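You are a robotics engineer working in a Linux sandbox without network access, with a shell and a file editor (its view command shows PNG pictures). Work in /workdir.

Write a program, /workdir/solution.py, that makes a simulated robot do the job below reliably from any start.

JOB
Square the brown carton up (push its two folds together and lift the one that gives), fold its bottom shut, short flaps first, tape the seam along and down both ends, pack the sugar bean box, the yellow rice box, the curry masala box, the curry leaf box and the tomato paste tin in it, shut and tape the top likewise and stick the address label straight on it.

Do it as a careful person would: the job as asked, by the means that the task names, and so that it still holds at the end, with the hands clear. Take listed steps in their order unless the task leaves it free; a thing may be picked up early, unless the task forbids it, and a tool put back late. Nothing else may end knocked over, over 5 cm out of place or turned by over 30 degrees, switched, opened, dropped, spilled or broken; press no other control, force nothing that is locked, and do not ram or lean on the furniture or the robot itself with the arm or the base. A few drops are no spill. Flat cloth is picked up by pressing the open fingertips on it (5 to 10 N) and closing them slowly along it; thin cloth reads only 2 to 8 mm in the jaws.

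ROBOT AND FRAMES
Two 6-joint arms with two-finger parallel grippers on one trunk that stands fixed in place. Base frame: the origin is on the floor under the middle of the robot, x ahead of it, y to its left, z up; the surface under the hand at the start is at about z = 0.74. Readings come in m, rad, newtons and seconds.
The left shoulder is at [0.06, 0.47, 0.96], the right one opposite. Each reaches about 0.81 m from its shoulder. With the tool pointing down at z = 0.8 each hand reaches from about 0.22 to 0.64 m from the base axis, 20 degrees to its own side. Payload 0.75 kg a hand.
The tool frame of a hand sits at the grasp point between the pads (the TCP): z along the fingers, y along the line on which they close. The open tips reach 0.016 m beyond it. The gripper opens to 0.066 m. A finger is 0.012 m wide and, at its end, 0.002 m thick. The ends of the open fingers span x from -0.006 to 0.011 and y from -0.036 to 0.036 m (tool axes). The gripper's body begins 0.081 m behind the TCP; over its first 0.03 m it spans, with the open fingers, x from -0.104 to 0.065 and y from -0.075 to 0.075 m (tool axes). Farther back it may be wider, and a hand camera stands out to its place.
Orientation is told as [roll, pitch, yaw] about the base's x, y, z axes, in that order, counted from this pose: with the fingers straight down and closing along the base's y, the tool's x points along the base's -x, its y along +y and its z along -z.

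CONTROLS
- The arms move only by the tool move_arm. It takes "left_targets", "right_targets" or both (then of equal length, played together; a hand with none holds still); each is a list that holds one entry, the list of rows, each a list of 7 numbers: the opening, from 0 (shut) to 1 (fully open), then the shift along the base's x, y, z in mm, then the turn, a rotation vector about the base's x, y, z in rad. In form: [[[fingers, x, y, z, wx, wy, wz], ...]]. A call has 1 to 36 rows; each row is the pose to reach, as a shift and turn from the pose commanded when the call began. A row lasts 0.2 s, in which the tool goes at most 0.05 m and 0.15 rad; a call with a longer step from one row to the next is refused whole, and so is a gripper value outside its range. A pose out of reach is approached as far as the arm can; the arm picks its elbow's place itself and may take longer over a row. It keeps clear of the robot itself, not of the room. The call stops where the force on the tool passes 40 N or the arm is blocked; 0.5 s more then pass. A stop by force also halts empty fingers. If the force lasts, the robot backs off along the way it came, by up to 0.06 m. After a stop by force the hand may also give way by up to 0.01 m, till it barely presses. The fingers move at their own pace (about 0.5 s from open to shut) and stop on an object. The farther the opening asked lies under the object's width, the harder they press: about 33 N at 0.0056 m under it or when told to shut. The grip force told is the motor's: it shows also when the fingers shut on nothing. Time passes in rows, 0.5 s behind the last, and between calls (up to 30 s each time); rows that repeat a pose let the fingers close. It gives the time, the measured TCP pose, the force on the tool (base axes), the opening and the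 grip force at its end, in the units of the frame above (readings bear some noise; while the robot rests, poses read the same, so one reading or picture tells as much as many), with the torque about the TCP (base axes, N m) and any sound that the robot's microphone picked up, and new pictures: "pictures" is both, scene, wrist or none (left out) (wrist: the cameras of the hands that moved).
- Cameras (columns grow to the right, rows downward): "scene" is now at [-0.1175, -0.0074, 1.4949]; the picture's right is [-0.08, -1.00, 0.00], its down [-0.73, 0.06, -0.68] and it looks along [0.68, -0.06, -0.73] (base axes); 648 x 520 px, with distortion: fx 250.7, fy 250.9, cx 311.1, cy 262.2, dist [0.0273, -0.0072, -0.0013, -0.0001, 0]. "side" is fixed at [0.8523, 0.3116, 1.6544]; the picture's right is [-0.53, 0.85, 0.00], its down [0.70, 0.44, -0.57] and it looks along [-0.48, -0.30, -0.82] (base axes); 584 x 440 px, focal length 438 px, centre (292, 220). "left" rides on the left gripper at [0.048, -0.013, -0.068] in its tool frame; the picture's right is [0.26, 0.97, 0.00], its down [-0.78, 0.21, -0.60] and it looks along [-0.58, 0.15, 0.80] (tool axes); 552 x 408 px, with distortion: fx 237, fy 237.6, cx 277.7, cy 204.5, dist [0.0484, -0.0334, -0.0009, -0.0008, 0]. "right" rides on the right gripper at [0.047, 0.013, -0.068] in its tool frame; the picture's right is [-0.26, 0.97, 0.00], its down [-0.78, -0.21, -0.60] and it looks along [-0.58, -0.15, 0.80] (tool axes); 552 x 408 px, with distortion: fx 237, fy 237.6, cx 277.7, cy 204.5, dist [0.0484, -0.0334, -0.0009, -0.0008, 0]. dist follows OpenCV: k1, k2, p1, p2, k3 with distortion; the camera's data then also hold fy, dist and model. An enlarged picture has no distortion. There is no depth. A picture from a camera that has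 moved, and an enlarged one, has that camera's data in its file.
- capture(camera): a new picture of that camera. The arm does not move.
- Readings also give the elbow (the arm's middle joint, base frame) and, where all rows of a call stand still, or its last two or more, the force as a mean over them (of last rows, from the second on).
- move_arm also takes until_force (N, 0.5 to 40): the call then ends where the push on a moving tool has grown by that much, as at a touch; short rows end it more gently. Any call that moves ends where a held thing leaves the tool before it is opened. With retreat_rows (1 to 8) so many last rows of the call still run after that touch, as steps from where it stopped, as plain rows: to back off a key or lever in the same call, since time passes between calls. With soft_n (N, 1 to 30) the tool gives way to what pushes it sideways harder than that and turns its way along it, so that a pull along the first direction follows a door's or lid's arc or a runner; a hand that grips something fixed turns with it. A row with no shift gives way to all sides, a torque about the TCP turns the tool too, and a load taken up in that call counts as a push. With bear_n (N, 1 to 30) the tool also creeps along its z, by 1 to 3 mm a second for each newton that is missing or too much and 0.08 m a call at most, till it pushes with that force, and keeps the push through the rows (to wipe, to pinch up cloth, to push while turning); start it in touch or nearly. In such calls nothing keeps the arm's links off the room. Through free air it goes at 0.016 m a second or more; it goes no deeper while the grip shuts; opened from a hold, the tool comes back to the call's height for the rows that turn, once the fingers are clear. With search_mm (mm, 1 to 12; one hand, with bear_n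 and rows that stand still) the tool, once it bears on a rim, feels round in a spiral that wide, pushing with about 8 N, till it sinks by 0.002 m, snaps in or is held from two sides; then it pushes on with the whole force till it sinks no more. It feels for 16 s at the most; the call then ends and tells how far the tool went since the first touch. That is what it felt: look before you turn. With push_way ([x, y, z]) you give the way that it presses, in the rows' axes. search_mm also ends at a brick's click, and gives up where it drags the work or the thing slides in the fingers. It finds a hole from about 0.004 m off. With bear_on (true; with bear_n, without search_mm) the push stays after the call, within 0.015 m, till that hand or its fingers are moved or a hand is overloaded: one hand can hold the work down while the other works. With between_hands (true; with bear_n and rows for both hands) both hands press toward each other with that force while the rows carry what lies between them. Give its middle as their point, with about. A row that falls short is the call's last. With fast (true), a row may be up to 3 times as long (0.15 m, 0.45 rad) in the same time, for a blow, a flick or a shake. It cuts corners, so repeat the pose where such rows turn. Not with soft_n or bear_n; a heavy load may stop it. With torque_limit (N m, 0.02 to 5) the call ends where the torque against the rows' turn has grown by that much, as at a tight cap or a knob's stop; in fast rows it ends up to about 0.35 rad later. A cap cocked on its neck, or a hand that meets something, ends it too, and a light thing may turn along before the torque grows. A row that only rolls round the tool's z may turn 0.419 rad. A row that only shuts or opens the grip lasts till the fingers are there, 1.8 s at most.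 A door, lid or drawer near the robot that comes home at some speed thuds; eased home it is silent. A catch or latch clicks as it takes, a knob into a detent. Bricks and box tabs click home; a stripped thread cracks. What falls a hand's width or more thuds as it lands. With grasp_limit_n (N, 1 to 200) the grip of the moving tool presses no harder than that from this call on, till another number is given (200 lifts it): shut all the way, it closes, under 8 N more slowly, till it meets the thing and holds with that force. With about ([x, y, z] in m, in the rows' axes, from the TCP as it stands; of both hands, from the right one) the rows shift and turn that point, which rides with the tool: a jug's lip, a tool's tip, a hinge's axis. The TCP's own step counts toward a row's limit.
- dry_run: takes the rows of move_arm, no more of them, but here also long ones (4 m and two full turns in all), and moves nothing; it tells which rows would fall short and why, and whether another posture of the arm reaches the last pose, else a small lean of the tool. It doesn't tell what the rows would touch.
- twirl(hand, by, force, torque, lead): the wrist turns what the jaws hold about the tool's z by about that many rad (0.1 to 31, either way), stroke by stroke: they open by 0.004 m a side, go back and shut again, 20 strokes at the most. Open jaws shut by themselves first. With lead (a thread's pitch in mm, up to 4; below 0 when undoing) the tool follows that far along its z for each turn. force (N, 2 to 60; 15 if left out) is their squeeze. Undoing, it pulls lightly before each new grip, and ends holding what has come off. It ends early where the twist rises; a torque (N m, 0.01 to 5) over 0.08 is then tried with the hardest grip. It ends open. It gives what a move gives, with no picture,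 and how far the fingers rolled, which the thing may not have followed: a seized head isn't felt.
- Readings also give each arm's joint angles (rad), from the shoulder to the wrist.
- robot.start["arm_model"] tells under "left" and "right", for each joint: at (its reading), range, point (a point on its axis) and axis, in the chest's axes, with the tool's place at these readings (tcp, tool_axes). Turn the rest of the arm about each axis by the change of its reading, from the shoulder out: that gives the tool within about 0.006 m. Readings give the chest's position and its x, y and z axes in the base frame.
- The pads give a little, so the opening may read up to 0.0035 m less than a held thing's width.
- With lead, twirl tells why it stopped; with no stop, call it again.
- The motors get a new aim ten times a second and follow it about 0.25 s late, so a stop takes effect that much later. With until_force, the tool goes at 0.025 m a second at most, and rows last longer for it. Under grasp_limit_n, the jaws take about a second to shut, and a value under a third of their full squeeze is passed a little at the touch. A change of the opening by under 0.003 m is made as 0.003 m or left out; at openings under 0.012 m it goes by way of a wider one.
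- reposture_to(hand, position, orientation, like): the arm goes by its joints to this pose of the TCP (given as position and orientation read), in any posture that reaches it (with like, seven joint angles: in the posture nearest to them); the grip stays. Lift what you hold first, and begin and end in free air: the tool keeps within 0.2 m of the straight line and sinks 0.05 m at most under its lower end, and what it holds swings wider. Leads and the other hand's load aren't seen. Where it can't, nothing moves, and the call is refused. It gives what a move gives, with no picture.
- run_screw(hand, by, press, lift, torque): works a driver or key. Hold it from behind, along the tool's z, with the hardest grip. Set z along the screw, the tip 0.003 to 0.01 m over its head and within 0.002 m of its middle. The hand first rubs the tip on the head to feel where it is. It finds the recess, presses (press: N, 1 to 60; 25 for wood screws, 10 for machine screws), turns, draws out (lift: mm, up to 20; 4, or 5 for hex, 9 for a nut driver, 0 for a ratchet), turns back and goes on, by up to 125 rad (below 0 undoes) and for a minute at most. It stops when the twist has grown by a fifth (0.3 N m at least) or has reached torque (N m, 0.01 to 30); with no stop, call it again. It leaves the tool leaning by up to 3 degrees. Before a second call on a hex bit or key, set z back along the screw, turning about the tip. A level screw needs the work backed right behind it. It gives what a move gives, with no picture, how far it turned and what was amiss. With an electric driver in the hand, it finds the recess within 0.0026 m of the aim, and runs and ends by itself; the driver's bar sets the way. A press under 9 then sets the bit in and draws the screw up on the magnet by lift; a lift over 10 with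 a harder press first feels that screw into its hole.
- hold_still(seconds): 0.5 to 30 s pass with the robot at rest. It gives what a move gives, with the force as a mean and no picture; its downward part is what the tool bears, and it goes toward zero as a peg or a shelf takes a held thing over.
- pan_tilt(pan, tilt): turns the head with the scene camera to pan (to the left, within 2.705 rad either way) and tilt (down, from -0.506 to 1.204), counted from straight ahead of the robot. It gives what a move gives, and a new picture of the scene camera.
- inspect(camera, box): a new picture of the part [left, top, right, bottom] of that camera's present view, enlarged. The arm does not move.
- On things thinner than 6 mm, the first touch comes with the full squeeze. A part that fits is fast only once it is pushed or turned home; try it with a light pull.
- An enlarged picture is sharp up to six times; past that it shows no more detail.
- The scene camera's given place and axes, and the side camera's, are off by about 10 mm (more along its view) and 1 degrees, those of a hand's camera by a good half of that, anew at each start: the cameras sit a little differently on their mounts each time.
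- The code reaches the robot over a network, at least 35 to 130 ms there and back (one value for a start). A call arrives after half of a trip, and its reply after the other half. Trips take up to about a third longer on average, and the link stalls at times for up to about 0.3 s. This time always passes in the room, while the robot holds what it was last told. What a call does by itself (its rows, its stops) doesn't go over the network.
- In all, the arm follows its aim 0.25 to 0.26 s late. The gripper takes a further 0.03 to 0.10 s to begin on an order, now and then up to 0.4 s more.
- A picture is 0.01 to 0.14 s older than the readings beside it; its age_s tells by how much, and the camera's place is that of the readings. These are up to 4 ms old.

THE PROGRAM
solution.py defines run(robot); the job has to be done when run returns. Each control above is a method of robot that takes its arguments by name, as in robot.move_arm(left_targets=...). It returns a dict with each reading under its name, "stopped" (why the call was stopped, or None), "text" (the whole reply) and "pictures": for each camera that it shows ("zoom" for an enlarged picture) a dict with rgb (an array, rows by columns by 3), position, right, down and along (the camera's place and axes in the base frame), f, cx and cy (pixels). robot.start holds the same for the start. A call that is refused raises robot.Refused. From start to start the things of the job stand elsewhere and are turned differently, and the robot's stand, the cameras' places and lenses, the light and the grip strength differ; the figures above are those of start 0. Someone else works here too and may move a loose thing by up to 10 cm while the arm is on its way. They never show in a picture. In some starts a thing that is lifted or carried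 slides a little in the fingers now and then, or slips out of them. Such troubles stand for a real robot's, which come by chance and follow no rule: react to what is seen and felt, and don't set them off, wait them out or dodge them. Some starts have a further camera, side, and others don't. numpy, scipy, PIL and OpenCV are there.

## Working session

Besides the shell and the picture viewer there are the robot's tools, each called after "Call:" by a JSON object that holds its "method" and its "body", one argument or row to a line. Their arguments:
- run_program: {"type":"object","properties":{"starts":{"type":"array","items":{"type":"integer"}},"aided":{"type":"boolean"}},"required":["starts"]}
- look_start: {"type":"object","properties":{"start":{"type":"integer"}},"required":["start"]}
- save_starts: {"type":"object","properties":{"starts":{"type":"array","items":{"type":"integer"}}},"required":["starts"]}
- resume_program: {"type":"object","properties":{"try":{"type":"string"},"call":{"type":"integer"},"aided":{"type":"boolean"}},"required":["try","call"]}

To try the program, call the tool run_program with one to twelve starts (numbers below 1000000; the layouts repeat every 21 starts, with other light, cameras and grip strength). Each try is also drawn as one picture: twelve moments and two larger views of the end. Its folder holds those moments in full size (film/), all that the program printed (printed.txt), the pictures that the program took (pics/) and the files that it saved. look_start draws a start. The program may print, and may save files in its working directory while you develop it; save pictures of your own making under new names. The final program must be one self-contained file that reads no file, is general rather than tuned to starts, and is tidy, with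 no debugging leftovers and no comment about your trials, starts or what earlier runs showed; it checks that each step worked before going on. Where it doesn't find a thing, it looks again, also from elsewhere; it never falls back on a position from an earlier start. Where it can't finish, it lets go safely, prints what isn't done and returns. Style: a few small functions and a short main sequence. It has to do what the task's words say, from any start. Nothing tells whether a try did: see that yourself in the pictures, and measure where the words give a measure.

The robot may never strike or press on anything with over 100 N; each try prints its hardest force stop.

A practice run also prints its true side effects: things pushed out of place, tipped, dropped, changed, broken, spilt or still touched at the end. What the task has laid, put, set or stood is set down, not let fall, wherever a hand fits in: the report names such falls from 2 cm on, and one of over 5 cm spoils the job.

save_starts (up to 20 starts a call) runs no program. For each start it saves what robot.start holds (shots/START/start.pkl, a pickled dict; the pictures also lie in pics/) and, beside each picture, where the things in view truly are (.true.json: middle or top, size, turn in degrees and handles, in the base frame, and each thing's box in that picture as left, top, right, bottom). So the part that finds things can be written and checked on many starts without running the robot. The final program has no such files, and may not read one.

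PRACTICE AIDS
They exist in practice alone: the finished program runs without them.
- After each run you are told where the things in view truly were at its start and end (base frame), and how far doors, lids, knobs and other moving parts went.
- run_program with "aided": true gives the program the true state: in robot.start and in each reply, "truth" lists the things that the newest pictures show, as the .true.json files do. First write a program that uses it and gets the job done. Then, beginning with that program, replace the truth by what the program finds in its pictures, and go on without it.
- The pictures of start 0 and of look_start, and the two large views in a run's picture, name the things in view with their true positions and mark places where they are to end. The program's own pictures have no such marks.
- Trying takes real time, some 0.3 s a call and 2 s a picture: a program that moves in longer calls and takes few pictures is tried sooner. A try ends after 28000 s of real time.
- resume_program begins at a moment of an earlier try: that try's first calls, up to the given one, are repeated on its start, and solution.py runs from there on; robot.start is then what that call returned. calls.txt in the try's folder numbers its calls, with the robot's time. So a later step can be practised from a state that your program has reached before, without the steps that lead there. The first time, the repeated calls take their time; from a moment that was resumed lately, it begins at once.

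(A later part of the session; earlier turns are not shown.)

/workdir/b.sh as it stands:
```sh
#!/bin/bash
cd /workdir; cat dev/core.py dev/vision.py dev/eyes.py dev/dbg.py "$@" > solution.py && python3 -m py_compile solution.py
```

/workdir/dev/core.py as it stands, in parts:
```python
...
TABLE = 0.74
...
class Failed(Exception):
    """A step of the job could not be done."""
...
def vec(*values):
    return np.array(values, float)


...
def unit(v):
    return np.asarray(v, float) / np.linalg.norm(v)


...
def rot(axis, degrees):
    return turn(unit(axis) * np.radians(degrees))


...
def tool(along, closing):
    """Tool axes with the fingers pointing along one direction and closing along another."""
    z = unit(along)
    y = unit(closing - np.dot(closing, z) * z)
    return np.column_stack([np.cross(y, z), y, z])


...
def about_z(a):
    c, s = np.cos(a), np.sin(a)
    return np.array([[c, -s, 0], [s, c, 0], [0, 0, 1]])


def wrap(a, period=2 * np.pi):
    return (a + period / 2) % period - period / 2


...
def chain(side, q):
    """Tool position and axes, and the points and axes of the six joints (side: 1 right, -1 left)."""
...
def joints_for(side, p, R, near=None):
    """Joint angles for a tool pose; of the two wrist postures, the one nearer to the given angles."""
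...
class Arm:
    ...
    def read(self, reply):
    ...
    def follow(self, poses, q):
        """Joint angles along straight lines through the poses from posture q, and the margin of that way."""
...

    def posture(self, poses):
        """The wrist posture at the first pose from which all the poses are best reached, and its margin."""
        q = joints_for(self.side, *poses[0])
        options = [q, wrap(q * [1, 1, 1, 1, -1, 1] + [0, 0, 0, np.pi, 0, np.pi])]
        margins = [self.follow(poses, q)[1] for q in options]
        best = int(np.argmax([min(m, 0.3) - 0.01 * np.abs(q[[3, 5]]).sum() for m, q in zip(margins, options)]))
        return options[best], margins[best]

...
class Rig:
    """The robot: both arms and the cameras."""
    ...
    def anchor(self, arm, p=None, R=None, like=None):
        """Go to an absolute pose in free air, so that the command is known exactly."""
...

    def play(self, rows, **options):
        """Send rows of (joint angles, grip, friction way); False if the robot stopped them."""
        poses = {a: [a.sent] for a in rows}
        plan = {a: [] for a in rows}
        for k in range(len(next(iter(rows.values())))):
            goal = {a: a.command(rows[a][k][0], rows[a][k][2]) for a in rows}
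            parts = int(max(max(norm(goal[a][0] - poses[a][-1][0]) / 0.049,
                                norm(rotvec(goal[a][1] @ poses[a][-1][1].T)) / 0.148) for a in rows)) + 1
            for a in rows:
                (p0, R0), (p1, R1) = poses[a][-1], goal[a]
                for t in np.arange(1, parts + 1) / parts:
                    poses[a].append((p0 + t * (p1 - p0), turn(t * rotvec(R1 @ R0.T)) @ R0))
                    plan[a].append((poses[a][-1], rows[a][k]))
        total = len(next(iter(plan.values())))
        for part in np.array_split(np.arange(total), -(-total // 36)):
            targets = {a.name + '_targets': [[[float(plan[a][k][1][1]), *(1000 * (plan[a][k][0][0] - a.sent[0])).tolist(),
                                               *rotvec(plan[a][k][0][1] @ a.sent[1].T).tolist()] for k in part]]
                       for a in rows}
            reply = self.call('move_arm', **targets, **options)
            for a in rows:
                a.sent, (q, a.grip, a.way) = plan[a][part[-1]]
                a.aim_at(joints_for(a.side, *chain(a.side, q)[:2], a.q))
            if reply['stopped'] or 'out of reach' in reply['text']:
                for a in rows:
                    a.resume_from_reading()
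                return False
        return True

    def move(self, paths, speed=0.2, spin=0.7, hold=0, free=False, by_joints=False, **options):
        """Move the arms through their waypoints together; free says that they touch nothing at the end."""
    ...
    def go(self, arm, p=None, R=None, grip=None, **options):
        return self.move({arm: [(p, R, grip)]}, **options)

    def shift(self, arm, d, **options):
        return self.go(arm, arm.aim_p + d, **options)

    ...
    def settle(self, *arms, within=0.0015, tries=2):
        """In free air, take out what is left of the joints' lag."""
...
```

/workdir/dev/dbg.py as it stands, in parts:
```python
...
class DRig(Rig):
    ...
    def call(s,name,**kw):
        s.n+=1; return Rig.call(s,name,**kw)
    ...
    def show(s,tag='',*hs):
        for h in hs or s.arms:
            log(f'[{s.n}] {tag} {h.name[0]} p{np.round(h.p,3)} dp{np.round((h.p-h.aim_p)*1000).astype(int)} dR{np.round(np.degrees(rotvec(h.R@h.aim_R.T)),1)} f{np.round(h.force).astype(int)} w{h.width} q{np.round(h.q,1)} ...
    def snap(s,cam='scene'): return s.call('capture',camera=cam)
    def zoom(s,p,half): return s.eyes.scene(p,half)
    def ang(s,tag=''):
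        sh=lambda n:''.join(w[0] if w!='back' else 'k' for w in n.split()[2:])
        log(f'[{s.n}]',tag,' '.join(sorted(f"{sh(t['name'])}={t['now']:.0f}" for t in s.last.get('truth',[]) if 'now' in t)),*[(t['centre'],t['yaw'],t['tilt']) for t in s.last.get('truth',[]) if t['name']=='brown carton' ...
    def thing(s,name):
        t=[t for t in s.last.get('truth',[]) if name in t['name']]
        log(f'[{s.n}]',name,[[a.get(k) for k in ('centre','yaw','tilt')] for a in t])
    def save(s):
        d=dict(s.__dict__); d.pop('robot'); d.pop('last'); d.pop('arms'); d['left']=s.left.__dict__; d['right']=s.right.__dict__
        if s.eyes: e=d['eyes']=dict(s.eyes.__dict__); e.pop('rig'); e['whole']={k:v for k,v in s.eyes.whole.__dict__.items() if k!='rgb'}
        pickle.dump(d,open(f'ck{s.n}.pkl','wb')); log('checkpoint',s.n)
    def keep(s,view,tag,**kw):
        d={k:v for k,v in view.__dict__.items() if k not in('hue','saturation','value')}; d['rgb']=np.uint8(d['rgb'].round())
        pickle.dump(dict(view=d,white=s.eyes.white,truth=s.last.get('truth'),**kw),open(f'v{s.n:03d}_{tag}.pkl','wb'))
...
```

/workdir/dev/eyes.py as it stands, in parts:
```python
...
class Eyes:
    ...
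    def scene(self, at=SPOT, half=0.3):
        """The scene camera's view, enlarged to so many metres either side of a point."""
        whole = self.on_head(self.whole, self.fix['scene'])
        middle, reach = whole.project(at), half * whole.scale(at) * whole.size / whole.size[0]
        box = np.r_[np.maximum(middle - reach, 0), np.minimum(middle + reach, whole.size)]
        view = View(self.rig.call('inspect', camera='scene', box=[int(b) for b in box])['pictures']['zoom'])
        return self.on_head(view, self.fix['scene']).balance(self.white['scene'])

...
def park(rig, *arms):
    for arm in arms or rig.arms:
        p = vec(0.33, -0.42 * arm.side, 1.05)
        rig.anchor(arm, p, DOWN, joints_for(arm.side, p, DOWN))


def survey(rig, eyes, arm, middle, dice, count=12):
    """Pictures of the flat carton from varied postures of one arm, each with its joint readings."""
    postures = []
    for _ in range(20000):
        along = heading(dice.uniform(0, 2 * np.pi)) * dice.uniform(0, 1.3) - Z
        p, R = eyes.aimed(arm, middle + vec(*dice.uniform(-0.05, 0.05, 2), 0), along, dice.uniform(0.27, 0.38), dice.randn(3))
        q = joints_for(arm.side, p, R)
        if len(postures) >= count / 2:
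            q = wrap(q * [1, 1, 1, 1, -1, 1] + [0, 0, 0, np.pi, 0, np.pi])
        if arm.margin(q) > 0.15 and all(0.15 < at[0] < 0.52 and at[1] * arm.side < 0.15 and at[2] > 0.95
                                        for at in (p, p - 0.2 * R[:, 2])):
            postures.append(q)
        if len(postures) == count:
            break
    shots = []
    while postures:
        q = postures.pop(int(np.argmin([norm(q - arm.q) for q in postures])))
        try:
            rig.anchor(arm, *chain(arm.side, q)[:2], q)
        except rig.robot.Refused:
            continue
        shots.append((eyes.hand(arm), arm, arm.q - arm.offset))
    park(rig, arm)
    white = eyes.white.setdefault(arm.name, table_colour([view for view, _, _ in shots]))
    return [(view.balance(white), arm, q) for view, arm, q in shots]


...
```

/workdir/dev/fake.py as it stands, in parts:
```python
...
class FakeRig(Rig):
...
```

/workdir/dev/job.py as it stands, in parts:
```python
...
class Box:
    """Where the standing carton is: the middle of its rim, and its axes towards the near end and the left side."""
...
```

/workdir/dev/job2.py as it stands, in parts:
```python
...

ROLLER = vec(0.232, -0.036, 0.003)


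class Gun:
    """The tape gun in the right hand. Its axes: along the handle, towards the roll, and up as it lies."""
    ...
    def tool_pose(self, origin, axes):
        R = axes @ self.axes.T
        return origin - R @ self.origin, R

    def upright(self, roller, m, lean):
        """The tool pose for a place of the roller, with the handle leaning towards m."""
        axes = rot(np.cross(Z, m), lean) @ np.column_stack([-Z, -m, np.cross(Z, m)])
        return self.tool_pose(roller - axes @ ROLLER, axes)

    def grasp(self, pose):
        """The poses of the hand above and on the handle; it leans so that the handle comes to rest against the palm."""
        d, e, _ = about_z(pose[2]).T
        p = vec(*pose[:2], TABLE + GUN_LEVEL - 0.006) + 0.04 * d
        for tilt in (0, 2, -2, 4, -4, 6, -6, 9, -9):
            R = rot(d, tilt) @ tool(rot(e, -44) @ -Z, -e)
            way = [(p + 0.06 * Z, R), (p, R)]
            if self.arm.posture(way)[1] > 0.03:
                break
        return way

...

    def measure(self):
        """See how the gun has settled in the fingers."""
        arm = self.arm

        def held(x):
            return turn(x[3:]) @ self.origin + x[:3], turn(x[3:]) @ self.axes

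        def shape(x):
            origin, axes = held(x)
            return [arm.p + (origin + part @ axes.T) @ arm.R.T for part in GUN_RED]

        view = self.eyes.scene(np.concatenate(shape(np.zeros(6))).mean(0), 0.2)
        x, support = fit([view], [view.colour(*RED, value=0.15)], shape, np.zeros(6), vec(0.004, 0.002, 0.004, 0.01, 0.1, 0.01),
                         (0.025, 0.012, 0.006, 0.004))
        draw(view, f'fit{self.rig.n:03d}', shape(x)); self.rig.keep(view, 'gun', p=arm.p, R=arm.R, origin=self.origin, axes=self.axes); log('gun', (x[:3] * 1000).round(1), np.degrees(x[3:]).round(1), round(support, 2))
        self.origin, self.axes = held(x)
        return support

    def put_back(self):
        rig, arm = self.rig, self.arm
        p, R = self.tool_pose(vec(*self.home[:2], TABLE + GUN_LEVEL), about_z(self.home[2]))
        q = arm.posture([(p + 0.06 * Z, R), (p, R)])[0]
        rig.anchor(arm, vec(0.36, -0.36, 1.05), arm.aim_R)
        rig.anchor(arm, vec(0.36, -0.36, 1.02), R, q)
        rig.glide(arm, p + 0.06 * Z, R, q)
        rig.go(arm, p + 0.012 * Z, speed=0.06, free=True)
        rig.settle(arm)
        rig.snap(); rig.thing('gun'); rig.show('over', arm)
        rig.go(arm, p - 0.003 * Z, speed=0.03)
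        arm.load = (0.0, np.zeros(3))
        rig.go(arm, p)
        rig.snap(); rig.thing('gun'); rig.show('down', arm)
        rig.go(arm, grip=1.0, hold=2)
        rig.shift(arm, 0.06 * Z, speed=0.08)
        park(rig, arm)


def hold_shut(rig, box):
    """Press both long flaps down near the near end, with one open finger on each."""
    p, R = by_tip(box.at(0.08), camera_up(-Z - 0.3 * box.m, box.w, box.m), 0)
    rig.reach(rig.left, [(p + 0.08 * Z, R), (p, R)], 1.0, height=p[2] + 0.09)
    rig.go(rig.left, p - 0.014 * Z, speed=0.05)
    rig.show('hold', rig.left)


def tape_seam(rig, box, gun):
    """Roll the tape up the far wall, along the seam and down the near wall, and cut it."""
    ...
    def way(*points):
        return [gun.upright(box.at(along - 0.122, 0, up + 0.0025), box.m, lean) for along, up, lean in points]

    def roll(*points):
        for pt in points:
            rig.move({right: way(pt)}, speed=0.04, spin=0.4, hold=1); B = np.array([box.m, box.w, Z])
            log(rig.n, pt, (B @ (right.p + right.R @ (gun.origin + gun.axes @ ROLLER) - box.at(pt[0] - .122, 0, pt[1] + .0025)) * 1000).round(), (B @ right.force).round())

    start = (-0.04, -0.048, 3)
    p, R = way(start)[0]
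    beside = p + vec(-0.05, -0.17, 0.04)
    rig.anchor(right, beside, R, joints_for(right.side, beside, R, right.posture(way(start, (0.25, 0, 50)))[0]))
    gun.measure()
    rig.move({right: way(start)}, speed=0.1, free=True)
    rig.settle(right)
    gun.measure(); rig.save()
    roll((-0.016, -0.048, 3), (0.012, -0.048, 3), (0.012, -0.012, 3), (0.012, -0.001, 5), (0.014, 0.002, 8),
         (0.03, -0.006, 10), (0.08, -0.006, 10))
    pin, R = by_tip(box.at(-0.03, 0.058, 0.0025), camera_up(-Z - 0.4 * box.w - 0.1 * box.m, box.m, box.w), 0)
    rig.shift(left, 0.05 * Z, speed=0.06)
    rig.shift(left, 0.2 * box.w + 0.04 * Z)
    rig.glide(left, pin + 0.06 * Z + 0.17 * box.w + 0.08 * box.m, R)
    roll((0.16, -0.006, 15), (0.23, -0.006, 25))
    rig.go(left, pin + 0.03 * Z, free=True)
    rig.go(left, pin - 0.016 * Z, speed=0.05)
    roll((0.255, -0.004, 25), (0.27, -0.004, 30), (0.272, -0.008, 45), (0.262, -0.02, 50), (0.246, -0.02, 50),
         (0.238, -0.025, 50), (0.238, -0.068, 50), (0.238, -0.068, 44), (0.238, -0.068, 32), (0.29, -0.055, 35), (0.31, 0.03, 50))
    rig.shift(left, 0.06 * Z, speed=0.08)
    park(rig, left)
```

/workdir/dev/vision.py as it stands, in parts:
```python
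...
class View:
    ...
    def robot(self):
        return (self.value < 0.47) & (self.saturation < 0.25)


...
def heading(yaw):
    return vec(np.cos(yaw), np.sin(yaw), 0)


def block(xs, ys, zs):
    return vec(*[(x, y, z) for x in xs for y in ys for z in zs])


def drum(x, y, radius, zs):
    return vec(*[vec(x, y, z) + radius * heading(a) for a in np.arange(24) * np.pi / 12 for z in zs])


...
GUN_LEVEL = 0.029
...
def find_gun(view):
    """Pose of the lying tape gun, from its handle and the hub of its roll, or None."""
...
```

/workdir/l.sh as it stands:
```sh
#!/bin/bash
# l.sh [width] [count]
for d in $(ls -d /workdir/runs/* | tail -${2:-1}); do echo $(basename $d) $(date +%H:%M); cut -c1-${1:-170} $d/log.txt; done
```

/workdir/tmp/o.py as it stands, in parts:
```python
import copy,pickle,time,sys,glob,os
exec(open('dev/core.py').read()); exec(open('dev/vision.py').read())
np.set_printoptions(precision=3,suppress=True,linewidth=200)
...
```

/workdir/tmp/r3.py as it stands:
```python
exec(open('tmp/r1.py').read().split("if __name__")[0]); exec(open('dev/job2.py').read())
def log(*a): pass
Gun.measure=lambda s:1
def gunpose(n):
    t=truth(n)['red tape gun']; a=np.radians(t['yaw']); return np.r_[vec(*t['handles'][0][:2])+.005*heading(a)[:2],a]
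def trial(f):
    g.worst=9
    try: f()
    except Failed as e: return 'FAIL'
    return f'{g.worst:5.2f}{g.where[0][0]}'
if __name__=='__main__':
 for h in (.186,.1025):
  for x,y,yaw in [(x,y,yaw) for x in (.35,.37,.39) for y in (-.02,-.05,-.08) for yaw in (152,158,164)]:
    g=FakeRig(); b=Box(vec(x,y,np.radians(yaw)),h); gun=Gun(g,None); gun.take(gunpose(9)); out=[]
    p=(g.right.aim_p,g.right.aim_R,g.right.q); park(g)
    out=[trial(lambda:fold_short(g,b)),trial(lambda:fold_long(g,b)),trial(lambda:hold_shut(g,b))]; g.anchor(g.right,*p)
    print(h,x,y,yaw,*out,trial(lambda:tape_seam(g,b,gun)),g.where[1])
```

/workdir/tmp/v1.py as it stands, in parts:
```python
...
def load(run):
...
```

```bash
cd /workdir && cat > tmp/g3.py <<'EOF'
exec(open('tmp/r1.py').read().split("if __name__")[0]); import pickle
G=pickle.load(open('tmp/guns.pkl','rb')); g=FakeRig(); a=g.right
for n,pose in G.items():
    d,e,_=about_z(pose[2]).T; p=vec(*pose[:2],TABLE+.023)+.04*d; out=[]
    for tilt in (-8,-4,0,4,8):
        R=rot(d,tilt)@tool(rot(e,-44)@-Z,-e); way=[(p+.05*Z,R),(p,R)]
        q=joints_for(1,*way[0]); qs=[x for x in (q,wrap(q*[1,1,1,1,-1,1]+[0,0,0,np.pi,0,np.pi])) if x[3]+x[5]<0]
        out.append(max([round(float(a.follow(way,x)[1]),2) for x in qs]+[-9]))
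        if tilt==0: q0=joints_for(1,p,R)
    print(n,q0.round(2),out)
EOF
python3 tmp/g3.py
```

```text
0 [-0.06  0.44  2.61  2.7   0.68  0.06] [-9, -0.16, -0.03, 0.09, 0.21]
1 [ 0.68  0.47  2.45 -2.5   0.59 -0.19] [0.44, 0.44, 0.45, 0.4, 0.26]
2 [ 0.05  0.47  2.87 -2.98  0.96  0.04] [0.22, 0.2, 0.07, -0.0, 0.08]
3 [ 0.32  0.48  2.43 -3.    0.54 -0.05] [0.34, 0.2, 0.05, 0.01, 0.16]
4 [ 0.11  0.45  2.84  3.07  0.92 -0.01] [0.09, -0.03, -0.11, -0.03, 0.04]
5 [-0.15  0.44  2.62  2.48  0.71  0.07] [-9, -0.15, -0.02, 0.1, 0.23]
6 [-0.34  0.53  2.25  1.79  0.62  0.51] [0.1, 0.26, 0.42, 0.47, 0.49]
7 [ 0.31  0.46  2.52 -3.06  0.61 -0.02] [0.26, 0.13, -0.01, 0.02, 0.15]
8 [ 0.48  0.44  2.65 -2.81  0.72 -0.03] [0.45, 0.37, 0.24, 0.11, 0.07]
9 [ 0.27  0.44  2.69 -3.1   0.76 -0.  ] [0.2, 0.08, -0.05, 0.01, 0.11]
10 [0.18 0.45 2.54 2.92 0.62 0.05] [-0.04, -9, -0.05, 0.08, 0.21]
11 [ 0.46  0.44  2.64 -2.84  0.71 -0.03] [0.46, 0.34, 0.21, 0.08, 0.08]
12 [-0.13  0.46  2.5   2.51  0.62  0.15] [-0.22, -0.08, 0.06, 0.2, 0.34]
13 [-0.13  0.5   2.36  2.28  0.56  0.31] [-0.1, 0.06, 0.22, 0.37, 0.45]
14 [0.3  0.51 2.34 3.13 0.47 0.01] [0.21, 0.06, -0.08, 0.08, 0.25]
15 [0.03 0.59 2.09 2.73 0.32 0.26] [-0.05, -0.08, 0.17, 0.39, 0.42]
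16 [ 0.6   0.44  2.69 -2.66  0.75 -0.01] [0.42, 0.4, 0.39, 0.26, 0.13]
17 [ 0.51  0.49  2.38 -2.8   0.51 -0.13] [0.46, 0.4, 0.25, 0.09, 0.08]
18 [0.31 0.5  2.34 3.03 0.48 0.05] [0.11, -0.04, -0.04, 0.12, 0.28]
19 [-0.12  0.52  2.29  2.05  0.56  0.43] [0.01, 0.18, 0.34, 0.45, 0.47]
```

```bash
cd /workdir && python3 - <<'EOF'
s=open('dev/core.py').read()
s=s.replace('''    def posture(self, poses):
        """The wrist posture at the first pose from which all the poses are best reached, and its margin."""
        q = joints_for(self.side, *poses[0])
        options = [q, wrap(q * [1, 1, 1, 1, -1, 1] + [0, 0, 0, np.pi, 0, np.pi])]
        margins = [self.follow(poses, q)[1] for q in options]
''','''    def posture(self, poses, allowed=lambda q: True):
        """The wrist posture at the first pose from which all the poses are best reached, and its margin."""
        q = joints_for(self.side, *poses[0])
        options = [q, wrap(q * [1, 1, 1, 1, -1, 1] + [0, 0, 0, np.pi, 0, np.pi])]
        margins = [self.follow(poses, q)[1] if allowed(q) else -1 for q in options]
''')
s=s.replace('''    def play(self, rows, **options):''','''    def assume(self, arm, q):
        self.anchor(arm, *chain(arm.side, q)[:2], q)

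    def play(self, rows, **options):''')
open('dev/core.py','w').write(s)
s=open('dev/eyes.py').read()
s=s.replace("rig.anchor(arm, *chain(arm.side, q)[:2], q)","rig.assume(arm, q)")
open('dev/eyes.py','w').write(s)
s=open('dev/job2.py').read()
a=s.index("    def grasp(self, pose):"); b=s.index("    def measure(self):")
s=s[:a]+'''    def lying(self, pose):
        """The hand's pose on the lying gun and its posture above it, from which the wrist can turn the gun upright."""
        origin, axes = vec(*pose[:2], TABLE + GUN_LEVEL), about_z(pose[2])
        for tilt in (0, 3, -3, 6, -6, 9, -9, 12, -12):
            p, R = self.tool_pose(origin, rot(axes[:, 0], tilt) @ axes)
            q, margin = self.arm.posture([(p + 0.05 * Z, R), (p, R)], lambda q: q[3] + q[5] < 0)
            if margin > 0.07:
                return p, R, q
        raise Failed('the tape gun is out of reach')

    def take(self, pose):
        """Grip the handle leaning, so that it comes to rest against the palm."""
        rig, arm = self.rig, self.arm
        self.axes = tool(rot(Y, -44) @ -Z, -Y).T
        self.origin = self.axes @ vec(-0.04, 0, 0.006)
        p, R, q = self.lying(pose)
        rig.go(arm, grip=1.0)
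        rig.assume(arm, CARRY)
        rig.assume(arm, q)
        rig.go(arm, p, R, speed=0.08, free=True)
        rig.settle(arm)
        rig.go(arm, grip=0, hold=4)
        rig.show('shut', arm)
        self.home = pose if self.home is None else self.home
        arm.load = (4.0, self.origin + self.axes @ vec(0.11, 0.005, 0))
        rig.shift(arm, 0.05 * Z, speed=0.06)
        rig.assume(arm, CARRY)
        self.origin, self.axes = rot(Y, -5) @ self.origin, rot(Y, -5) @ self.axes

'''+s[b:]
a=s.index("        p, R = self.tool_pose(vec(*self.home[:2]"); b=s.index("        rig.go(arm, p + 0.012 * Z")
s=s[:a]+'''        p, R, q = self.lying(self.home)
        rig.assume(arm, CARRY)
        rig.assume(arm, q)
'''+s[b:]
s=s.replace("ROLLER = vec(0.232, -0.036, 0.003)\n","ROLLER = vec(0.232, -0.036, 0.003)\nCARRY = vec(0.2, -0.45, 2.3, 0, 0.5, -2.6)\n")
s=s.replace("""    rig.shift(left, 0.06 * Z, speed=0.08)
    park(rig, left)
""","""    rig.move({left: [(left.aim_p + 0.06 * Z,)], right: [(right.aim_p + 0.06 * Z,)]}, speed=0.08)
    park(rig, left)
    rig.go(right, vec(0.36, -0.28, 1.17), R_up)
""").replace("""    p, R = way(start)[0]
    beside = p + vec(-0.05, -0.17, 0.04)
    rig.anchor(right, beside, R, joints_for(right.side, beside, R, right.posture(way(start, (0.25, 0, 50)))[0]))""","""    p, R_up = way(start)[0]
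    beside = vec(p[0] - 0.05, p[1] - 0.17, max(p[2] + 0.04, 1.08))
    rig.anchor(right, beside, R_up, joints_for(right.side, beside, R_up))""")
open('dev/job2.py','w').write(s)
EOF
cat > tmp/g4.py <<'EOF'
exec(open('tmp/r3.py').read().split("if __name__")[0]); import pickle
G=pickle.load(open('tmp/guns.pkl','rb'))
PTS=np.r_[block((-.066,.066),(-.011,.011),(-.015,.015)),drum(.124,.027,.055,(-.029,.027)),drum(.232,-.036,.0125,(-.029,.027))]
def sweep(g,gun,q1):
    q0=g.right.q; P=[];T=[]
    for t in np.linspace(0,1,30):
        p,R=chain(1,q0+t*(q1-q0))[:2]; P.append(p+(gun.origin+PTS@gun.axes.T)@R.T); T.append((R@np.cross(gun.origin+gun.axes@vec(.11,0,0),R.T@-Z))@R[:,1])
    P=np.array(P).reshape(-1,3); return f'zmin {P[:,2].min():.3f} x {P[:,0].min():.2f} {P[:,0].max():.2f} ymax {P[:,1].max():.2f} tq {min(T):.2f} {max(T):.2f}|'
print(chain(1,CARRY)[:2])
for n,pose in G.items():
    g=FakeRig(); gun=Gun(g,None); old=g.anchor; out=[]
    def anc(a,p=None,R=None,like=None):
        if a is g.right and a.load[0]: out.append(sweep(g,gun,joints_for(1,p,R,like)))
        old(a,p,R,like)
    g.anchor=anc; gun.take(pose); b=Box(vec(.362,-.045,np.radians(160)),.186) if n%2 else Box(vec(.39,-.04,np.radians(160)),.1025)
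    hold_shut(g,b); tape_seam(g,b,gun); gun.put_back(); print(n,round(g.worst,2),out[0],out[3]) 
    if n<2: print('   ',out[1:3])
EOF
python3 tmp/g4.py
```

```text
Traceback (most recent call last):
  File "/workdir/tmp/g4.py", line 1, in <module>
    exec(open('tmp/r3.py').read().split("if __name__")[0]); import pickle
    ~~~~^^^^^^^^^^^^^^^^^^^^^^^^^^^^^^^^^^^^^^^^^^^^^^^^^^
  File "<string>", line 1
    exec(open('tmp/r1.py').read().split("
                                        ^
SyntaxError: unterminated string literal (detected at line 1)
```

```bash
cd /workdir && cat > tmp/fk.py <<'EOF'
import json,sys,glob,pickle,os
for f in ('core','vision','eyes','fake','job','job2','job3'):
    if os.path.exists(f'dev/{f}.py'): exec(open(f'dev/{f}.py').read())
np.set_printoptions(precision=3,suppress=True,linewidth=200)
def truth(n):
    T={t['name']:t for f in glob.glob(f'shots/{n}/pics/*.true.json') for t in json.load(open(f))['things']}
    t=T['brown carton back wall']; a=unit(t['axis']); yaw=np.arctan2(a[0],-a[1]); yaw=wrap(yaw+np.pi/2,np.pi)-np.pi/2; u=heading(yaw)
    T['flat']=np.r_[vec(*t['centre'][:2])-.085*u[:2],yaw]
    return T
def log(*a): pass
Gun.measure=lambda s:1
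G=pickle.load(open('tmp/guns.pkl','rb'))
def trial(g,f):
    g.worst=9
    try: f()
    except Failed as e: return 'FAIL'
    return f'{g.worst:5.2f}{g.where[0][0]}'
EOF
sed -i "1s/.*/exec(open('tmp\/fk.py').read())/" tmp/g4.py; python3 tmp/g4.py
```

```text
(array([ 0.407, -0.4  ,  1.033]), array([[ 0.693, -0.185,  0.697],
       [-0.386, -0.912,  0.141],
       [ 0.61 , -0.367, -0.703]]))
0 0.13 zmin 0.785 x 0.30 0.65 ymax -0.33 tq -0.07 -0.07| zmin 0.783 x 0.30 0.65 ymax -0.32 tq -0.07 -0.07|
    ['zmin 0.864 x 0.30 0.61 ymax -0.23 tq -0.07 -0.01|', 'zmin 0.916 x 0.30 0.60 ymax -0.25 tq -0.07 -0.01|']
1 0.45 zmin 0.790 x 0.29 0.63 ymax -0.19 tq -0.07 -0.07| zmin 0.790 x 0.29 0.62 ymax -0.19 tq -0.07 -0.07|
    ['zmin 0.888 x 0.30 0.60 ymax -0.24 tq -0.07 -0.01|', 'zmin 0.916 x 0.30 0.60 ymax -0.25 tq -0.07 -0.01|']
2 0.07 zmin 0.790 x 0.22 0.60 ymax -0.33 tq -0.07 -0.07| zmin 0.790 x 0.22 0.60 ymax -0.33 tq -0.07 -0.07|
3 0.12 zmin 0.786 x 0.30 0.67 ymax -0.26 tq -0.07 -0.07| zmin 0.786 x 0.30 0.67 ymax -0.26 tq -0.07 -0.07|
4 0.08 zmin 0.778 x 0.23 0.60 ymax -0.33 tq -0.07 -0.07| zmin 0.778 x 0.23 0.60 ymax -0.33 tq -0.07 -0.06|
5 0.07 zmin 0.788 x 0.29 0.65 ymax -0.32 tq -0.07 -0.07| zmin 0.783 x 0.29 0.66 ymax -0.32 tq -0.07 -0.07|
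6 0.28 zmin 0.790 x 0.30 0.72 ymax -0.33 tq -0.07 -0.07| zmin 0.790 x 0.30 0.72 ymax -0.33 tq -0.07 -0.07|
7 0.09 zmin 0.786 x 0.30 0.65 ymax -0.26 tq -0.07 -0.07| zmin 0.782 x 0.30 0.65 ymax -0.26 tq -0.07 -0.07|
8 0.23 zmin 0.790 x 0.27 0.61 ymax -0.26 tq -0.07 -0.07| zmin 0.790 x 0.27 0.61 ymax -0.26 tq -0.07 -0.07|
9 0.1 zmin 0.782 x 0.27 0.61 ymax -0.29 tq -0.07 -0.07| zmin 0.782 x 0.27 0.61 ymax -0.29 tq -0.07 -0.07|
10 0.08 zmin 0.785 x 0.30 0.65 ymax -0.27 tq -0.07 -0.07| zmin 0.785 x 0.30 0.66 ymax -0.27 tq -0.07 -0.07|
11 0.2 zmin 0.790 x 0.27 0.62 ymax -0.26 tq -0.07 -0.07| zmin 0.790 x 0.27 0.61 ymax -0.26 tq -0.07 -0.07|
12 0.06 zmin 0.788 x 0.30 0.67 ymax -0.33 tq -0.07 -0.07| zmin 0.788 x 0.30 0.67 ymax -0.33 tq -0.07 -0.07|
13 0.1 zmin 0.790 x 0.30 0.69 ymax -0.33 tq -0.07 -0.07| zmin 0.790 x 0.30 0.69 ymax -0.33 tq -0.07 -0.07|
14 0.1 zmin 0.785 x 0.30 0.68 ymax -0.23 tq -0.07 -0.07| zmin 0.785 x 0.30 0.68 ymax -0.23 tq -0.07 -0.07|
15 0.07 zmin 0.790 x 0.30 0.75 ymax -0.33 tq -0.07 -0.07| zmin 0.790 x 0.30 0.75 ymax -0.33 tq -0.07 -0.07|
16 0.35 zmin 0.790 x 0.24 0.60 ymax -0.25 tq -0.07 -0.07| zmin 0.790 x 0.24 0.60 ymax -0.25 tq -0.07 -0.07|
17 0.21 zmin 0.790 x 0.30 0.67 ymax -0.20 tq -0.07 -0.07| zmin 0.790 x 0.30 0.67 ymax -0.20 tq -0.07 -0.07|
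18 0.08 zmin 0.788 x 0.30 0.68 ymax -0.22 tq -0.07 -0.07| zmin 0.785 x 0.30 0.68 ymax -0.22 tq -0.07 -0.07|
19 0.2 zmin 0.790 x 0.30 0.71 ymax -0.30 tq -0.07 -0.07| zmin 0.790 x 0.30 0.71 ymax -0.30 tq -0.07 -0.07|
```

```bash
cd /workdir && sed -i 's/        rig.go(arm, grip=1.0)$/        rig.go(arm, grip=0.8)/; s/rig.go(arm, grip=1.0, hold=2)/rig.go(arm, grip=0.8, hold=2)/' dev/job2.py && cat > dev/f4.py <<'EOF'
def run(robot):
    g=DRig(robot,'052_start0/ck140'); eyes=g.eyes; L,R=g.arms; x=g.k['box']
    v=eyes.scene(vec(.42,-.36,TABLE),.3); g.keep(v,'gun'); pose=find_gun(v); log('gun',pose); g.thing('gun')
    box=Box(x,.186); hold_shut(g,box); g.snap(); g.ang()
    gun=Gun(g,eyes); gun.take(pose); g.k['gun']=(gun.origin,gun.axes,gun.home); g.save()
    tape_seam(g,box,gun); g.k['gun']=(gun.origin,gun.axes,gun.home); g.save(); gun.measure()
    gun.put_back(); g.zoom(box.top,.2); g.ang(); g.thing('gun'); g.save()
EOF
./b.sh dev/job.py dev/job2.py dev/f4.py
```

```text
(no output)
```

Call:
{"method": "resume_program", "body": {
  "try": "052_start0",
  "call": 140,
  "aided": true
}}

```text
start 0: the program crashed; ended at 224 s after 13 calls; force stops 0; side effects: pk carton back bottom is still touched; pk carton front bottom is still touched; pk gun is still touched; picture: runs/053_start0/film.png
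truly, at the start (base frame, m): brown carton middle [0.35, -0.03, 0.742], turned -81.0 degrees; sugar bean box middle [0.329, 0.158, 0.761], turned 20.0 degrees; brown carton inside top [0.306, -0.037, 0.828], turned -81.0 degrees; yellow rice box middle [0.282, 0.334, 0.761], turned -127.0 degrees; curry masala box middle [0.521, 0.071, 0.755], turned 15.0 degrees; curry leaf box middle [0.45, 0.199, 0.754], turned -3.0 degrees; tomato paste tin middle [0.252, -0.398, 0.759], turned -117.0 degrees; address label middle [0.581, 0.265, 0.815], turned -123.0 degrees; brown carton left wall middle [0.344, 0.005, 0.749], turned to 2.0 degrees (shut 90.0, open 0.0); brown carton front bottom flap middle [0.257, -0.045, 0.742], turned to 0.0 degrees (shut 90.0, open 0.0); brown carton left bottom flap middle [0.255, -0.01, 0.749], turned to 0.0 degrees (shut 90.0, open 0.0); brown carton back wall middle [0.378, -0.197, 0.752], turned to 178.0 degrees (shut 90.0, open 0.0); brown carton left top flap middle [0.433, 0.02, 0.749], turned to 0.0 degrees (shut 90.0, open 0.0); brown carton front top flap middle [0.442, -0.014, 0.742], turned to 0.0 degrees (shut 90.0, open 0.0); brown carton back bottom flap middle [0.285, -0.213, 0.752], turned to 0.0 degrees (shut 90.0, open 0.0); brown carton back top flap middle [0.47, -0.182, 0.752], turned to 0.0 degrees (shut 90.0, open 0.0)
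truly, at the end (base frame, m): brown carton middle [0.318, -0.129, 0.876], turned -22.0 degrees; sugar bean box middle [0.33, 0.17, 0.761], turned 11.0 degrees; brown carton inside top [0.351, -0.048, 0.921], turned -22.0 degrees; yellow rice box middle [0.282, 0.334, 0.761], turned -127.0 degrees; curry masala box middle [0.523, 0.071, 0.755], turned 15.0 degrees; curry leaf box middle [0.45, 0.199, 0.754], turned -3.0 degrees; tomato paste tin middle [0.252, -0.398, 0.759], turned -117.0 degrees; address label middle [0.581, 0.265, 0.815], turned -123.0 degrees; brown carton left bottom flap middle [0.279, -0.02, 0.923], turned to 90.0 degrees (shut 90.0, open 0.0); red tape gun middle [0.435, -0.387, 0.813], turned 19.0 degrees; brown carton left wall middle [0.239, -0.003, 0.876], turned to 89.1 degrees (shut 90.0, open 0.0); brown carton front bottom flap middle [0.334, -0.089, 0.928], turned to 88.3 degrees (shut 90.0, open 0.0); brown carton back bottom flap middle [0.369, -0.009, 0.927], turned to 90.3 degrees (shut 90.0, open 0.0); brown carton back wall middle [0.385, 0.031, 0.876], turned to 90.9 degrees (shut 90.0, open 0.0); brown carton left top flap middle [0.239, -0.003, 0.787], turned to -0.0 degrees (shut 90.0, open 0.0); brown carton right bottom flap middle [0.425, -0.078, 0.92], turned to 94.1 degrees (shut 90.0, open 0.0)
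truly, parts that move: brown carton left wall turns from 90 (shut) to 0 (open) degrees: 2 at the start, 2 to 93.2 on the way, 89.1 at the end; brown carton front bottom flap turns from 90 (shut) to 0 (open) degrees: 0 at the start, -1.4 to 88.3 on the way, 88.3 at the end; brown carton left bottom flap turns from 90 (shut) to 0 (open) degrees: 0 at the start, -2.9 to 141.7 on the way, 90 at the end; brown carton back wall turns from 90 (shut) to 0 (open) degrees: 178 at the start, 86.8 to 178 on the way, 90.9 at the end; brown carton left top flap turns from 90 (shut) to 0 (open) degrees: 0 at the start, 0 to 0 on the way, -0 at the end; brown carton front top flap turns from 90 (shut) to 0 (open) degrees: 0 at the start, -0.2 to 1.5 on the way, 1.5 at the end; brown carton back bottom flap turns from 90 (shut) to 0 (open) degrees: 0 at the start, -1.5 to 90.3 on the way, 90.3 at the end; brown carton back top flap turns from 90 (shut) to 0 (open) degrees: 0 at the start, 0 to 1.8 on the way, 1.8 at the end
Traceback (most recent call last):
  File "solution.py", line 1157, in run
    gun=Gun(g,eyes); gun.take(pose); g.k['gun']=(gun.origin,gun.axes,gun.home); g.save()
                     ~~~~~~~~^^^^^^
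  File "solution.py", line 1073, in take
    rig.assume(arm, CARRY)
    ~~~~~~~~~~^^^^^^^^^^^^
  File "solution.py", line 255, in assume
    self.anchor(arm, *chain(arm.side, q)[:2], q)
    ~~~~~~~~~~~^^^^^^^^^^^^^^^^^^^^^^^^^^^^^^^^^
  File "solution.py", line 249, in anchor
    self.call('reposture_to', hand=arm.name, position=p.tolist(), like=np.insert(q, 2, 0).tolist(),
    ~~~~~~~~~^^^^^^^^^^^^^^^^^^^^^^^^^^^^^^^^^^^^^^^^^^^^^^^^^^^^^^^^^^^^^^^^^^^^^^^^^^^^^^^^^^^^^^
  File "solution.py", line 791, in call
    s.n+=1; return Rig.call(s,name,**kw)
                   ~~~~~~~~^^^^^^^^^^^^^
  File "solution.py", line 241, in call
    return self.note(getattr(self.robot, name)(**arguments))
                     ~~~~~~~~~~~~~~~~~~~~~~~~~^^^^^^^^^^^^^
Refused: it found no way there; nothing moved
```

```bash
cd /workdir && ./l.sh; python3 mont.py last './fit*.png,*zoom' 3 560; ls runs/053*/pics | grep png | tr '\n' ' '
```

```text
053_start0 02:37
gun [ 0.3658 -0.4284  0.3356]
[141] gun [[[0.436, -0.388, 0.769], 19.0, 0]]
[145] hold l p[ 0.279 -0.017  0.942] dp[ 2 -4 15] dR[-1.6 -0.7  0.1] f[-2 -3 17] w0.0654 q[ 1.2  0.5  1.3 -0.2  1.1 -2.2]
[146]  fbf=88 ftf=2 kbf=90 kw=91 lbf=90 ltf=-0 lw=89 rbf=94 ([0.318, -0.129, 0.876], -22.0, 90)
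[151] shut r p[ 0.406 -0.415  0.762] dp[ 2  0 -1] dR[-0.5 -0.2  0.2] f[-2  0  3] w0.022 q[ 0.   0.5  2.6 -0.4 -0.7 -3. ]
/workdir/runs/053_start0 2
171_zoom.png 172_zoom.png 178_scene.png 
```

```bash
cd /workdir && python3 - <<'EOF'
s=open('dev/job2.py').read()
s=s.replace("""        rig.shift(arm, 0.05 * Z, speed=0.06)
        rig.assume(arm, CARRY)
""","""        rig.shift(arm, 0.05 * Z, speed=0.06)
        for _ in range(6):
            try:
                rig.assume(arm, CARRY)
                break
            except rig.robot.Refused:
                rig.show('refused', arm)
                rig.shift(arm, 0.03 * Z, speed=0.06)
""")
open('dev/job2.py','w').write(s)
EOF
./b.sh dev/job.py dev/job2.py dev/f4.py; tail -5 runs/053_start0/calls.txt | cut -c1-300
```

```text
148 217.2 s reposture_to
149 219.0 s reposture_to
150 220.6 s move_arm
151 222.3 s move_arm
152 223.9 s move_arm
```

Call:
{"method": "resume_program", "body": {
  "try": "052_start0",
  "call": 140,
  "aided": true
}}

```text
start 0: the program crashed; ended at 232 s after 25 calls; force stops 0; side effects: pk carton back bottom is still touched; pk carton front bottom is still touched; pk gun is still touched; picture: runs/054_start0/film.png
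truly, at the start (base frame, m): brown carton middle [0.35, -0.03, 0.742], turned -81.0 degrees; sugar bean box middle [0.329, 0.158, 0.761], turned 20.0 degrees; brown carton inside top [0.306, -0.037, 0.828], turned -81.0 degrees; yellow rice box middle [0.282, 0.334, 0.761], turned -127.0 degrees; curry masala box middle [0.521, 0.071, 0.755], turned 15.0 degrees; curry leaf box middle [0.45, 0.199, 0.754], turned -3.0 degrees; tomato paste tin middle [0.252, -0.398, 0.759], turned -117.0 degrees; address label middle [0.581, 0.265, 0.815], turned -123.0 degrees; brown carton left wall middle [0.344, 0.005, 0.749], turned to 2.0 degrees (shut 90.0, open 0.0); brown carton front bottom flap middle [0.257, -0.045, 0.742], turned to 0.0 degrees (shut 90.0, open 0.0); brown carton left bottom flap middle [0.255, -0.01, 0.749], turned to 0.0 degrees (shut 90.0, open 0.0); brown carton back wall middle [0.378, -0.197, 0.752], turned to 178.0 degrees (shut 90.0, open 0.0); brown carton left top flap middle [0.433, 0.02, 0.749], turned to 0.0 degrees (shut 90.0, open 0.0); brown carton front top flap middle [0.442, -0.014, 0.742], turned to 0.0 degrees (shut 90.0, open 0.0); brown carton back bottom flap middle [0.285, -0.213, 0.752], turned to 0.0 degrees (shut 90.0, open 0.0); brown carton back top flap middle [0.47, -0.182, 0.752], turned to 0.0 degrees (shut 90.0, open 0.0)
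truly, at the end (base frame, m): brown carton middle [0.318, -0.129, 0.876], turned -22.0 degrees; sugar bean box middle [0.33, 0.17, 0.761], turned 11.0 degrees; brown carton inside top [0.351, -0.049, 0.921], turned -22.0 degrees; yellow rice box middle [0.282, 0.334, 0.761], turned -127.0 degrees; curry masala box middle [0.523, 0.071, 0.755], turned 15.0 degrees; curry leaf box middle [0.45, 0.199, 0.754], turned -3.0 degrees; tomato paste tin middle [0.252, -0.398, 0.759], turned -117.0 degrees; address label middle [0.581, 0.265, 0.815], turned -123.0 degrees; brown carton left bottom flap middle [0.279, -0.02, 0.923], turned to 90.0 degrees (shut 90.0, open 0.0); red tape gun middle [0.438, -0.388, 0.994], turned 19.0 degrees; brown carton left wall middle [0.239, -0.003, 0.876], turned to 89.1 degrees (shut 90.0, open 0.0); brown carton front bottom flap middle [0.334, -0.089, 0.928], turned to 88.2 degrees (shut 90.0, open 0.0); brown carton back bottom flap middle [0.369, -0.009, 0.927], turned to 90.3 degrees (shut 90.0, open 0.0); brown carton back wall middle [0.385, 0.031, 0.876], turned to 90.9 degrees (shut 90.0, open 0.0); brown carton left top flap middle [0.239, -0.003, 0.787], turned to -0.0 degrees (shut 90.0, open 0.0); brown carton right bottom flap middle [0.425, -0.078, 0.92], turned to 94.1 degrees (shut 90.0, open 0.0)
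truly, parts that move: brown carton left wall turns from 90 (shut) to 0 (open) degrees: 2 at the start, 2 to 89.2 on the way, 89.1 at the end; brown carton front bottom flap turns from 90 (shut) to 0 (open) degrees: 0 at the start, 0 to 88.3 on the way, 88.2 at the end; brown carton left bottom flap turns from 90 (shut) to 0 (open) degrees: 0 at the start, 0 to 90 on the way, 90 at the end; brown carton back wall turns from 90 (shut) to 0 (open) degrees: 178 at the start, 90.8 to 178 on the way, 90.9 at the end; brown carton left top flap turns from 90 (shut) to 0 (open) degrees: 0 at the start, 0 to 0 on the way, -0 at the end; brown carton front top flap turns from 90 (shut) to 0 (open) degrees: 0 at the start, 0 to 1.6 on the way, 1.6 at the end; brown carton back bottom flap turns from 90 (shut) to 0 (open) degrees: 0 at the start, 0 to 90.3 on the way, 90.3 at the end; brown carton back top flap turns from 90 (shut) to 0 (open) degrees: 0 at the start, 0 to 0 on the way, 0 at the end
Traceback (most recent call last):
  File "solution.py", line 1164, in run
    tape_seam(g,box,gun); g.k['gun']=(gun.origin,gun.axes,gun.home); g.save(); gun.measure()
    ~~~~~~~~~^^^^^^^^^^^
  File "solution.py", line 1140, in tape_seam
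    rig.anchor(right, beside, R_up, joints_for(right.side, beside, R_up))
    ~~~~~~~~~~^^^^^^^^^^^^^^^^^^^^^^^^^^^^^^^^^^^^^^^^^^^^^^^^^^^^^^^^^^^
  File "solution.py", line 249, in anchor
    self.call('reposture_to', hand=arm.name, position=p.tolist(), like=np.insert(q, 2, 0).tolist(),
    ~~~~~~~~~^^^^^^^^^^^^^^^^^^^^^^^^^^^^^^^^^^^^^^^^^^^^^^^^^^^^^^^^^^^^^^^^^^^^^^^^^^^^^^^^^^^^^^
  File "solution.py", line 791, in call
    s.n+=1; return Rig.call(s,name,**kw)
                   ~~~~~~~~^^^^^^^^^^^^^
  File "solution.py", line 241, in call
    return self.note(getattr(self.robot, name)(**arguments))
                     ~~~~~~~~~~~~~~~~~~~~~~~~~^^^^^^^^^^^^^
Refused: it found no way there; nothing moved
```

```bash
cd /workdir && ./l.sh; python3 mont.py last './fit*.png,*zoom' 3 560; ls runs/054*/pics | grep png | tr '\n' ' '
```

```text
054_start0 02:39
gun [ 0.3659 -0.4284  0.3357]
[141] gun [[[0.436, -0.388, 0.769], 19.0, 0]]
[145] hold l p[ 0.279 -0.017  0.942] dp[ 2 -4 15] dR[-1.7 -0.9 -0. ] f[-2 -3 18] w0.0654 q[ 1.2  0.5  1.3 -0.2  1.1 -2.2]
[146]  fbf=88 ftf=2 kbf=90 kw=91 lbf=90 ltf=-0 lw=89 rbf=94 ([0.318, -0.129, 0.876], -22.0, 90)
[151] shut r p[ 0.406 -0.415  0.762] dp[ 3  0 -1] dR[-0.5 -0.2  0.1] f[-7 -1  7] w0.022 q[ 0.   0.5  2.6 -0.4 -0.7 -3. ]
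[153] refused r p[ 0.402 -0.415  0.81 ] dp[-1  0 -3] dR[-0.1  0.3 -0.1] f[  4   0 -10] w0.0217 q[ 0.   0.2  2.6 -0.6 -0.5 -2.8]
[155] refused r p[ 0.405 -0.415  0.84 ] dp[ 1  0 -3] dR[0.2 0.3 0.1] f[-2 -1 -9] w0.0217 q[ 0.   0.1  2.6 -0.8 -0.4 -2.6]
[157] refused r p[ 0.405 -0.416  0.872] dp[ 2 -1 -1] dR[ 0.1  0.3 -0.2] f[ 0 -1 -7] w0.0217 q[ 0.  -0.   2.6 -1.1 -0.3 -2.2]
[159] refused r p[ 0.405 -0.416  0.901] dp[ 1 -1 -2] dR[-0.1  0.2 -0. ] f[ 0  0 -6] w0.0217 q[ 0.  -0.2  2.5 -1.6 -0.3 -1.7]
[161] refused r p[ 0.405 -0.415  0.931] dp[ 1  0 -2] dR[ 0.2  0.4 -0.2] f[ 0  1 -7] w0.0217 q[ 0.  -0.2  2.5 -2.1 -0.3 -1.2]
[163] refused r p[ 0.405 -0.416  0.961] dp[ 2 -1 -2] dR[-0.1  0.6 -0.3] f[ 1  0 -9] w0.0217 q[ 0.  -0.3  2.4 -2.4 -0.4 -0.9]
checkpoint 164
/workdir/runs/054_start0 2
172_zoom.png 173_zoom.png 178_scene.png 
```

```bash
cd /workdir && cat > dev/f5.py <<'EOF'
def run(robot):
    g=DRig(robot,'054_start0/ck164'); eyes=g.eyes; L,R=g.arms
    def tr(tag,f):
        try: f(); log(tag,'ok',R.q.round(2))
        except robot.Refused as e: log(tag,'refused',e)
    g.zoom(R.p+.08*X,.25); g.snap('right')
    tr('tiny',lambda:g.anchor(R,R.aim_p+.01*Z))
    g.shift(R,.08*Z)
    tr('tiny',lambda:g.anchor(R,R.aim_p+.01*Z))
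    tr('carry',lambda:g.assume(R,CARRY))
    g.shift(R,-.07*X+.05*Y)
    tr('tiny',lambda:g.anchor(R,R.aim_p+.01*Z))
    tr('carry',lambda:g.assume(R,CARRY))
    g.shift(L,.08*Z)
    tr('tiny',lambda:g.anchor(R,R.aim_p+.01*Z))
    tr('carry',lambda:g.assume(R,CARRY))
EOF
./b.sh dev/job.py dev/job2.py dev/f5.py; tail -3 runs/054_start0/calls.txt
```

```text
156 229.1 s move_arm
157 230.3 s move_arm
158 231.5 s move_arm
```

```bash
cd /workdir && python3 - <<'EOF'
s=open('dev/dbg.py').read()
s=s.replace("""        s.n+=1; return Rig.call(s,name,**kw)""","""        s.n+=1
        try: return Rig.call(s,name,**kw)
        except s.robot.Refused as e: s.n-=1; log(f'[{s.n}] REFUSED',name,e); raise""")
open('dev/dbg.py','w').write(s)
EOF
sed -i "s/L,R=g.arms$/L,R=g.arms; g.n=158/" dev/f5.py; ./b.sh dev/job.py dev/job2.py dev/f5.py
```

```text
(no output)
```

Call:
{"method": "resume_program", "body": {
  "try": "054_start0",
  "call": 158
}}

```text
start 0: the program ran to its end; ended at 238 s after 12 calls; force stops 0; side effects: pk gun is still touched; picture: runs/055_start0/film.png
truly, at the start (base frame, m): brown carton middle [0.35, -0.03, 0.742], turned -81.0 degrees; sugar bean box middle [0.329, 0.158, 0.761], turned 20.0 degrees; brown carton inside top [0.306, -0.037, 0.828], turned -81.0 degrees; yellow rice box middle [0.282, 0.334, 0.761], turned -127.0 degrees; curry masala box middle [0.521, 0.071, 0.755], turned 15.0 degrees; curry leaf box middle [0.45, 0.199, 0.754], turned -3.0 degrees; tomato paste tin middle [0.252, -0.398, 0.759], turned -117.0 degrees; address label middle [0.581, 0.265, 0.815], turned -123.0 degrees; brown carton left wall middle [0.344, 0.005, 0.749], turned to 2.0 degrees (shut 90.0, open 0.0); brown carton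 front bottom flap middle [0.257, -0.045, 0.742], turned to 0.0 degrees (shut 90.0, open 0.0); brown carton left bottom flap middle [0.255, -0.01, 0.749], turned to 0.0 degrees (shut 90.0, open 0.0); brown carton back wall middle [0.378, -0.197, 0.752], turned to 178.0 degrees (shut 90.0, open 0.0); brown carton left top flap middle [0.433, 0.02, 0.749], turned to 0.0 degrees (shut 90.0, open 0.0); brown carton front top flap middle [0.442, -0.014, 0.742], turned to 0.0 degrees (shut 90.0, open 0.0); brown carton back bottom flap middle [0.285, -0.213, 0.752], turned to 0.0 degrees (shut 90.0, open 0.0); brown carton back top flap middle [0.47, -0.182, 0.752], turned to 0.0 degrees (shut 90.0, open 0.0)
truly, at the end (base frame, m): brown carton middle [0.318, -0.126, 0.876], turned -22.0 degrees; sugar bean box middle [0.33, 0.17, 0.761], turned 11.0 degrees; brown carton inside top [0.35, -0.046, 0.921], turned -22.0 degrees; yellow rice box middle [0.282, 0.334, 0.761], turned -127.0 degrees; curry masala box middle [0.523, 0.071, 0.755], turned 15.0 degrees; curry leaf box middle [0.45, 0.199, 0.754], turned -3.0 degrees; tomato paste tin middle [0.252, -0.398, 0.759], turned -117.0 degrees; address label middle [0.581, 0.265, 0.815], turned -123.0 degrees; red tape gun middle [0.367, -0.337, 1.114], turned 19.0 degrees; brown carton left bottom flap middle [0.278, -0.018, 0.925], turned to 88.3 degrees (shut 90.0, open 0.0); brown carton front bottom flap middle [0.331, -0.094, 0.954], turned to 52.1 degrees (shut 90.0, open 0.0); brown carton back bottom flap middle [0.373, 0.002, 0.953], turned to 53.4 degrees (shut 90.0, open 0.0); brown carton left wall middle [0.239, -0.001, 0.876], turned to 88.8 degrees (shut 90.0, open 0.0); brown carton back wall middle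 [0.386, 0.034, 0.876], turned to 91.2 degrees (shut 90.0, open 0.0); brown carton right bottom flap middle [0.425, -0.075, 0.92], turned to 94.1 degrees (shut 90.0, open 0.0); brown carton left top flap middle [0.239, -0.001, 0.787], turned to -0.0 degrees (shut 90.0, open 0.0)
truly, parts that move: brown carton left wall turns from 90 (shut) to 0 (open) degrees: 2 at the start, 2 to 89.2 on the way, 88.8 at the end; brown carton front bottom flap turns from 90 (shut) to 0 (open) degrees: 0 at the start, 0 to 88.3 on the way, 52.1 at the end; brown carton left bottom flap turns from 90 (shut) to 0 (open) degrees: 0 at the start, 0 to 90 on the way, 88.3 at the end; brown carton back wall turns from 90 (shut) to 0 (open) degrees: 178 at the start, 90.8 to 178 on the way, 91.2 at the end; brown carton left top flap turns from 90 (shut) to 0 (open) degrees: 0 at the start, 0 to 0 on the way, -0 at the end; brown carton front top flap turns from 90 (shut) to 0 (open) degrees: 0 at the start, 0 to 1.6 on the way, 1.6 at the end; brown carton back bottom flap turns from 90 (shut) to 0 (open) degrees: 0 at the start, 0 to 90.3 on the way, 53.4 at the end; brown carton back top flap turns from 90 (shut) to 0 (open) degrees: 0 at the start, 0 to 0 on the way, 0 at the end
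```

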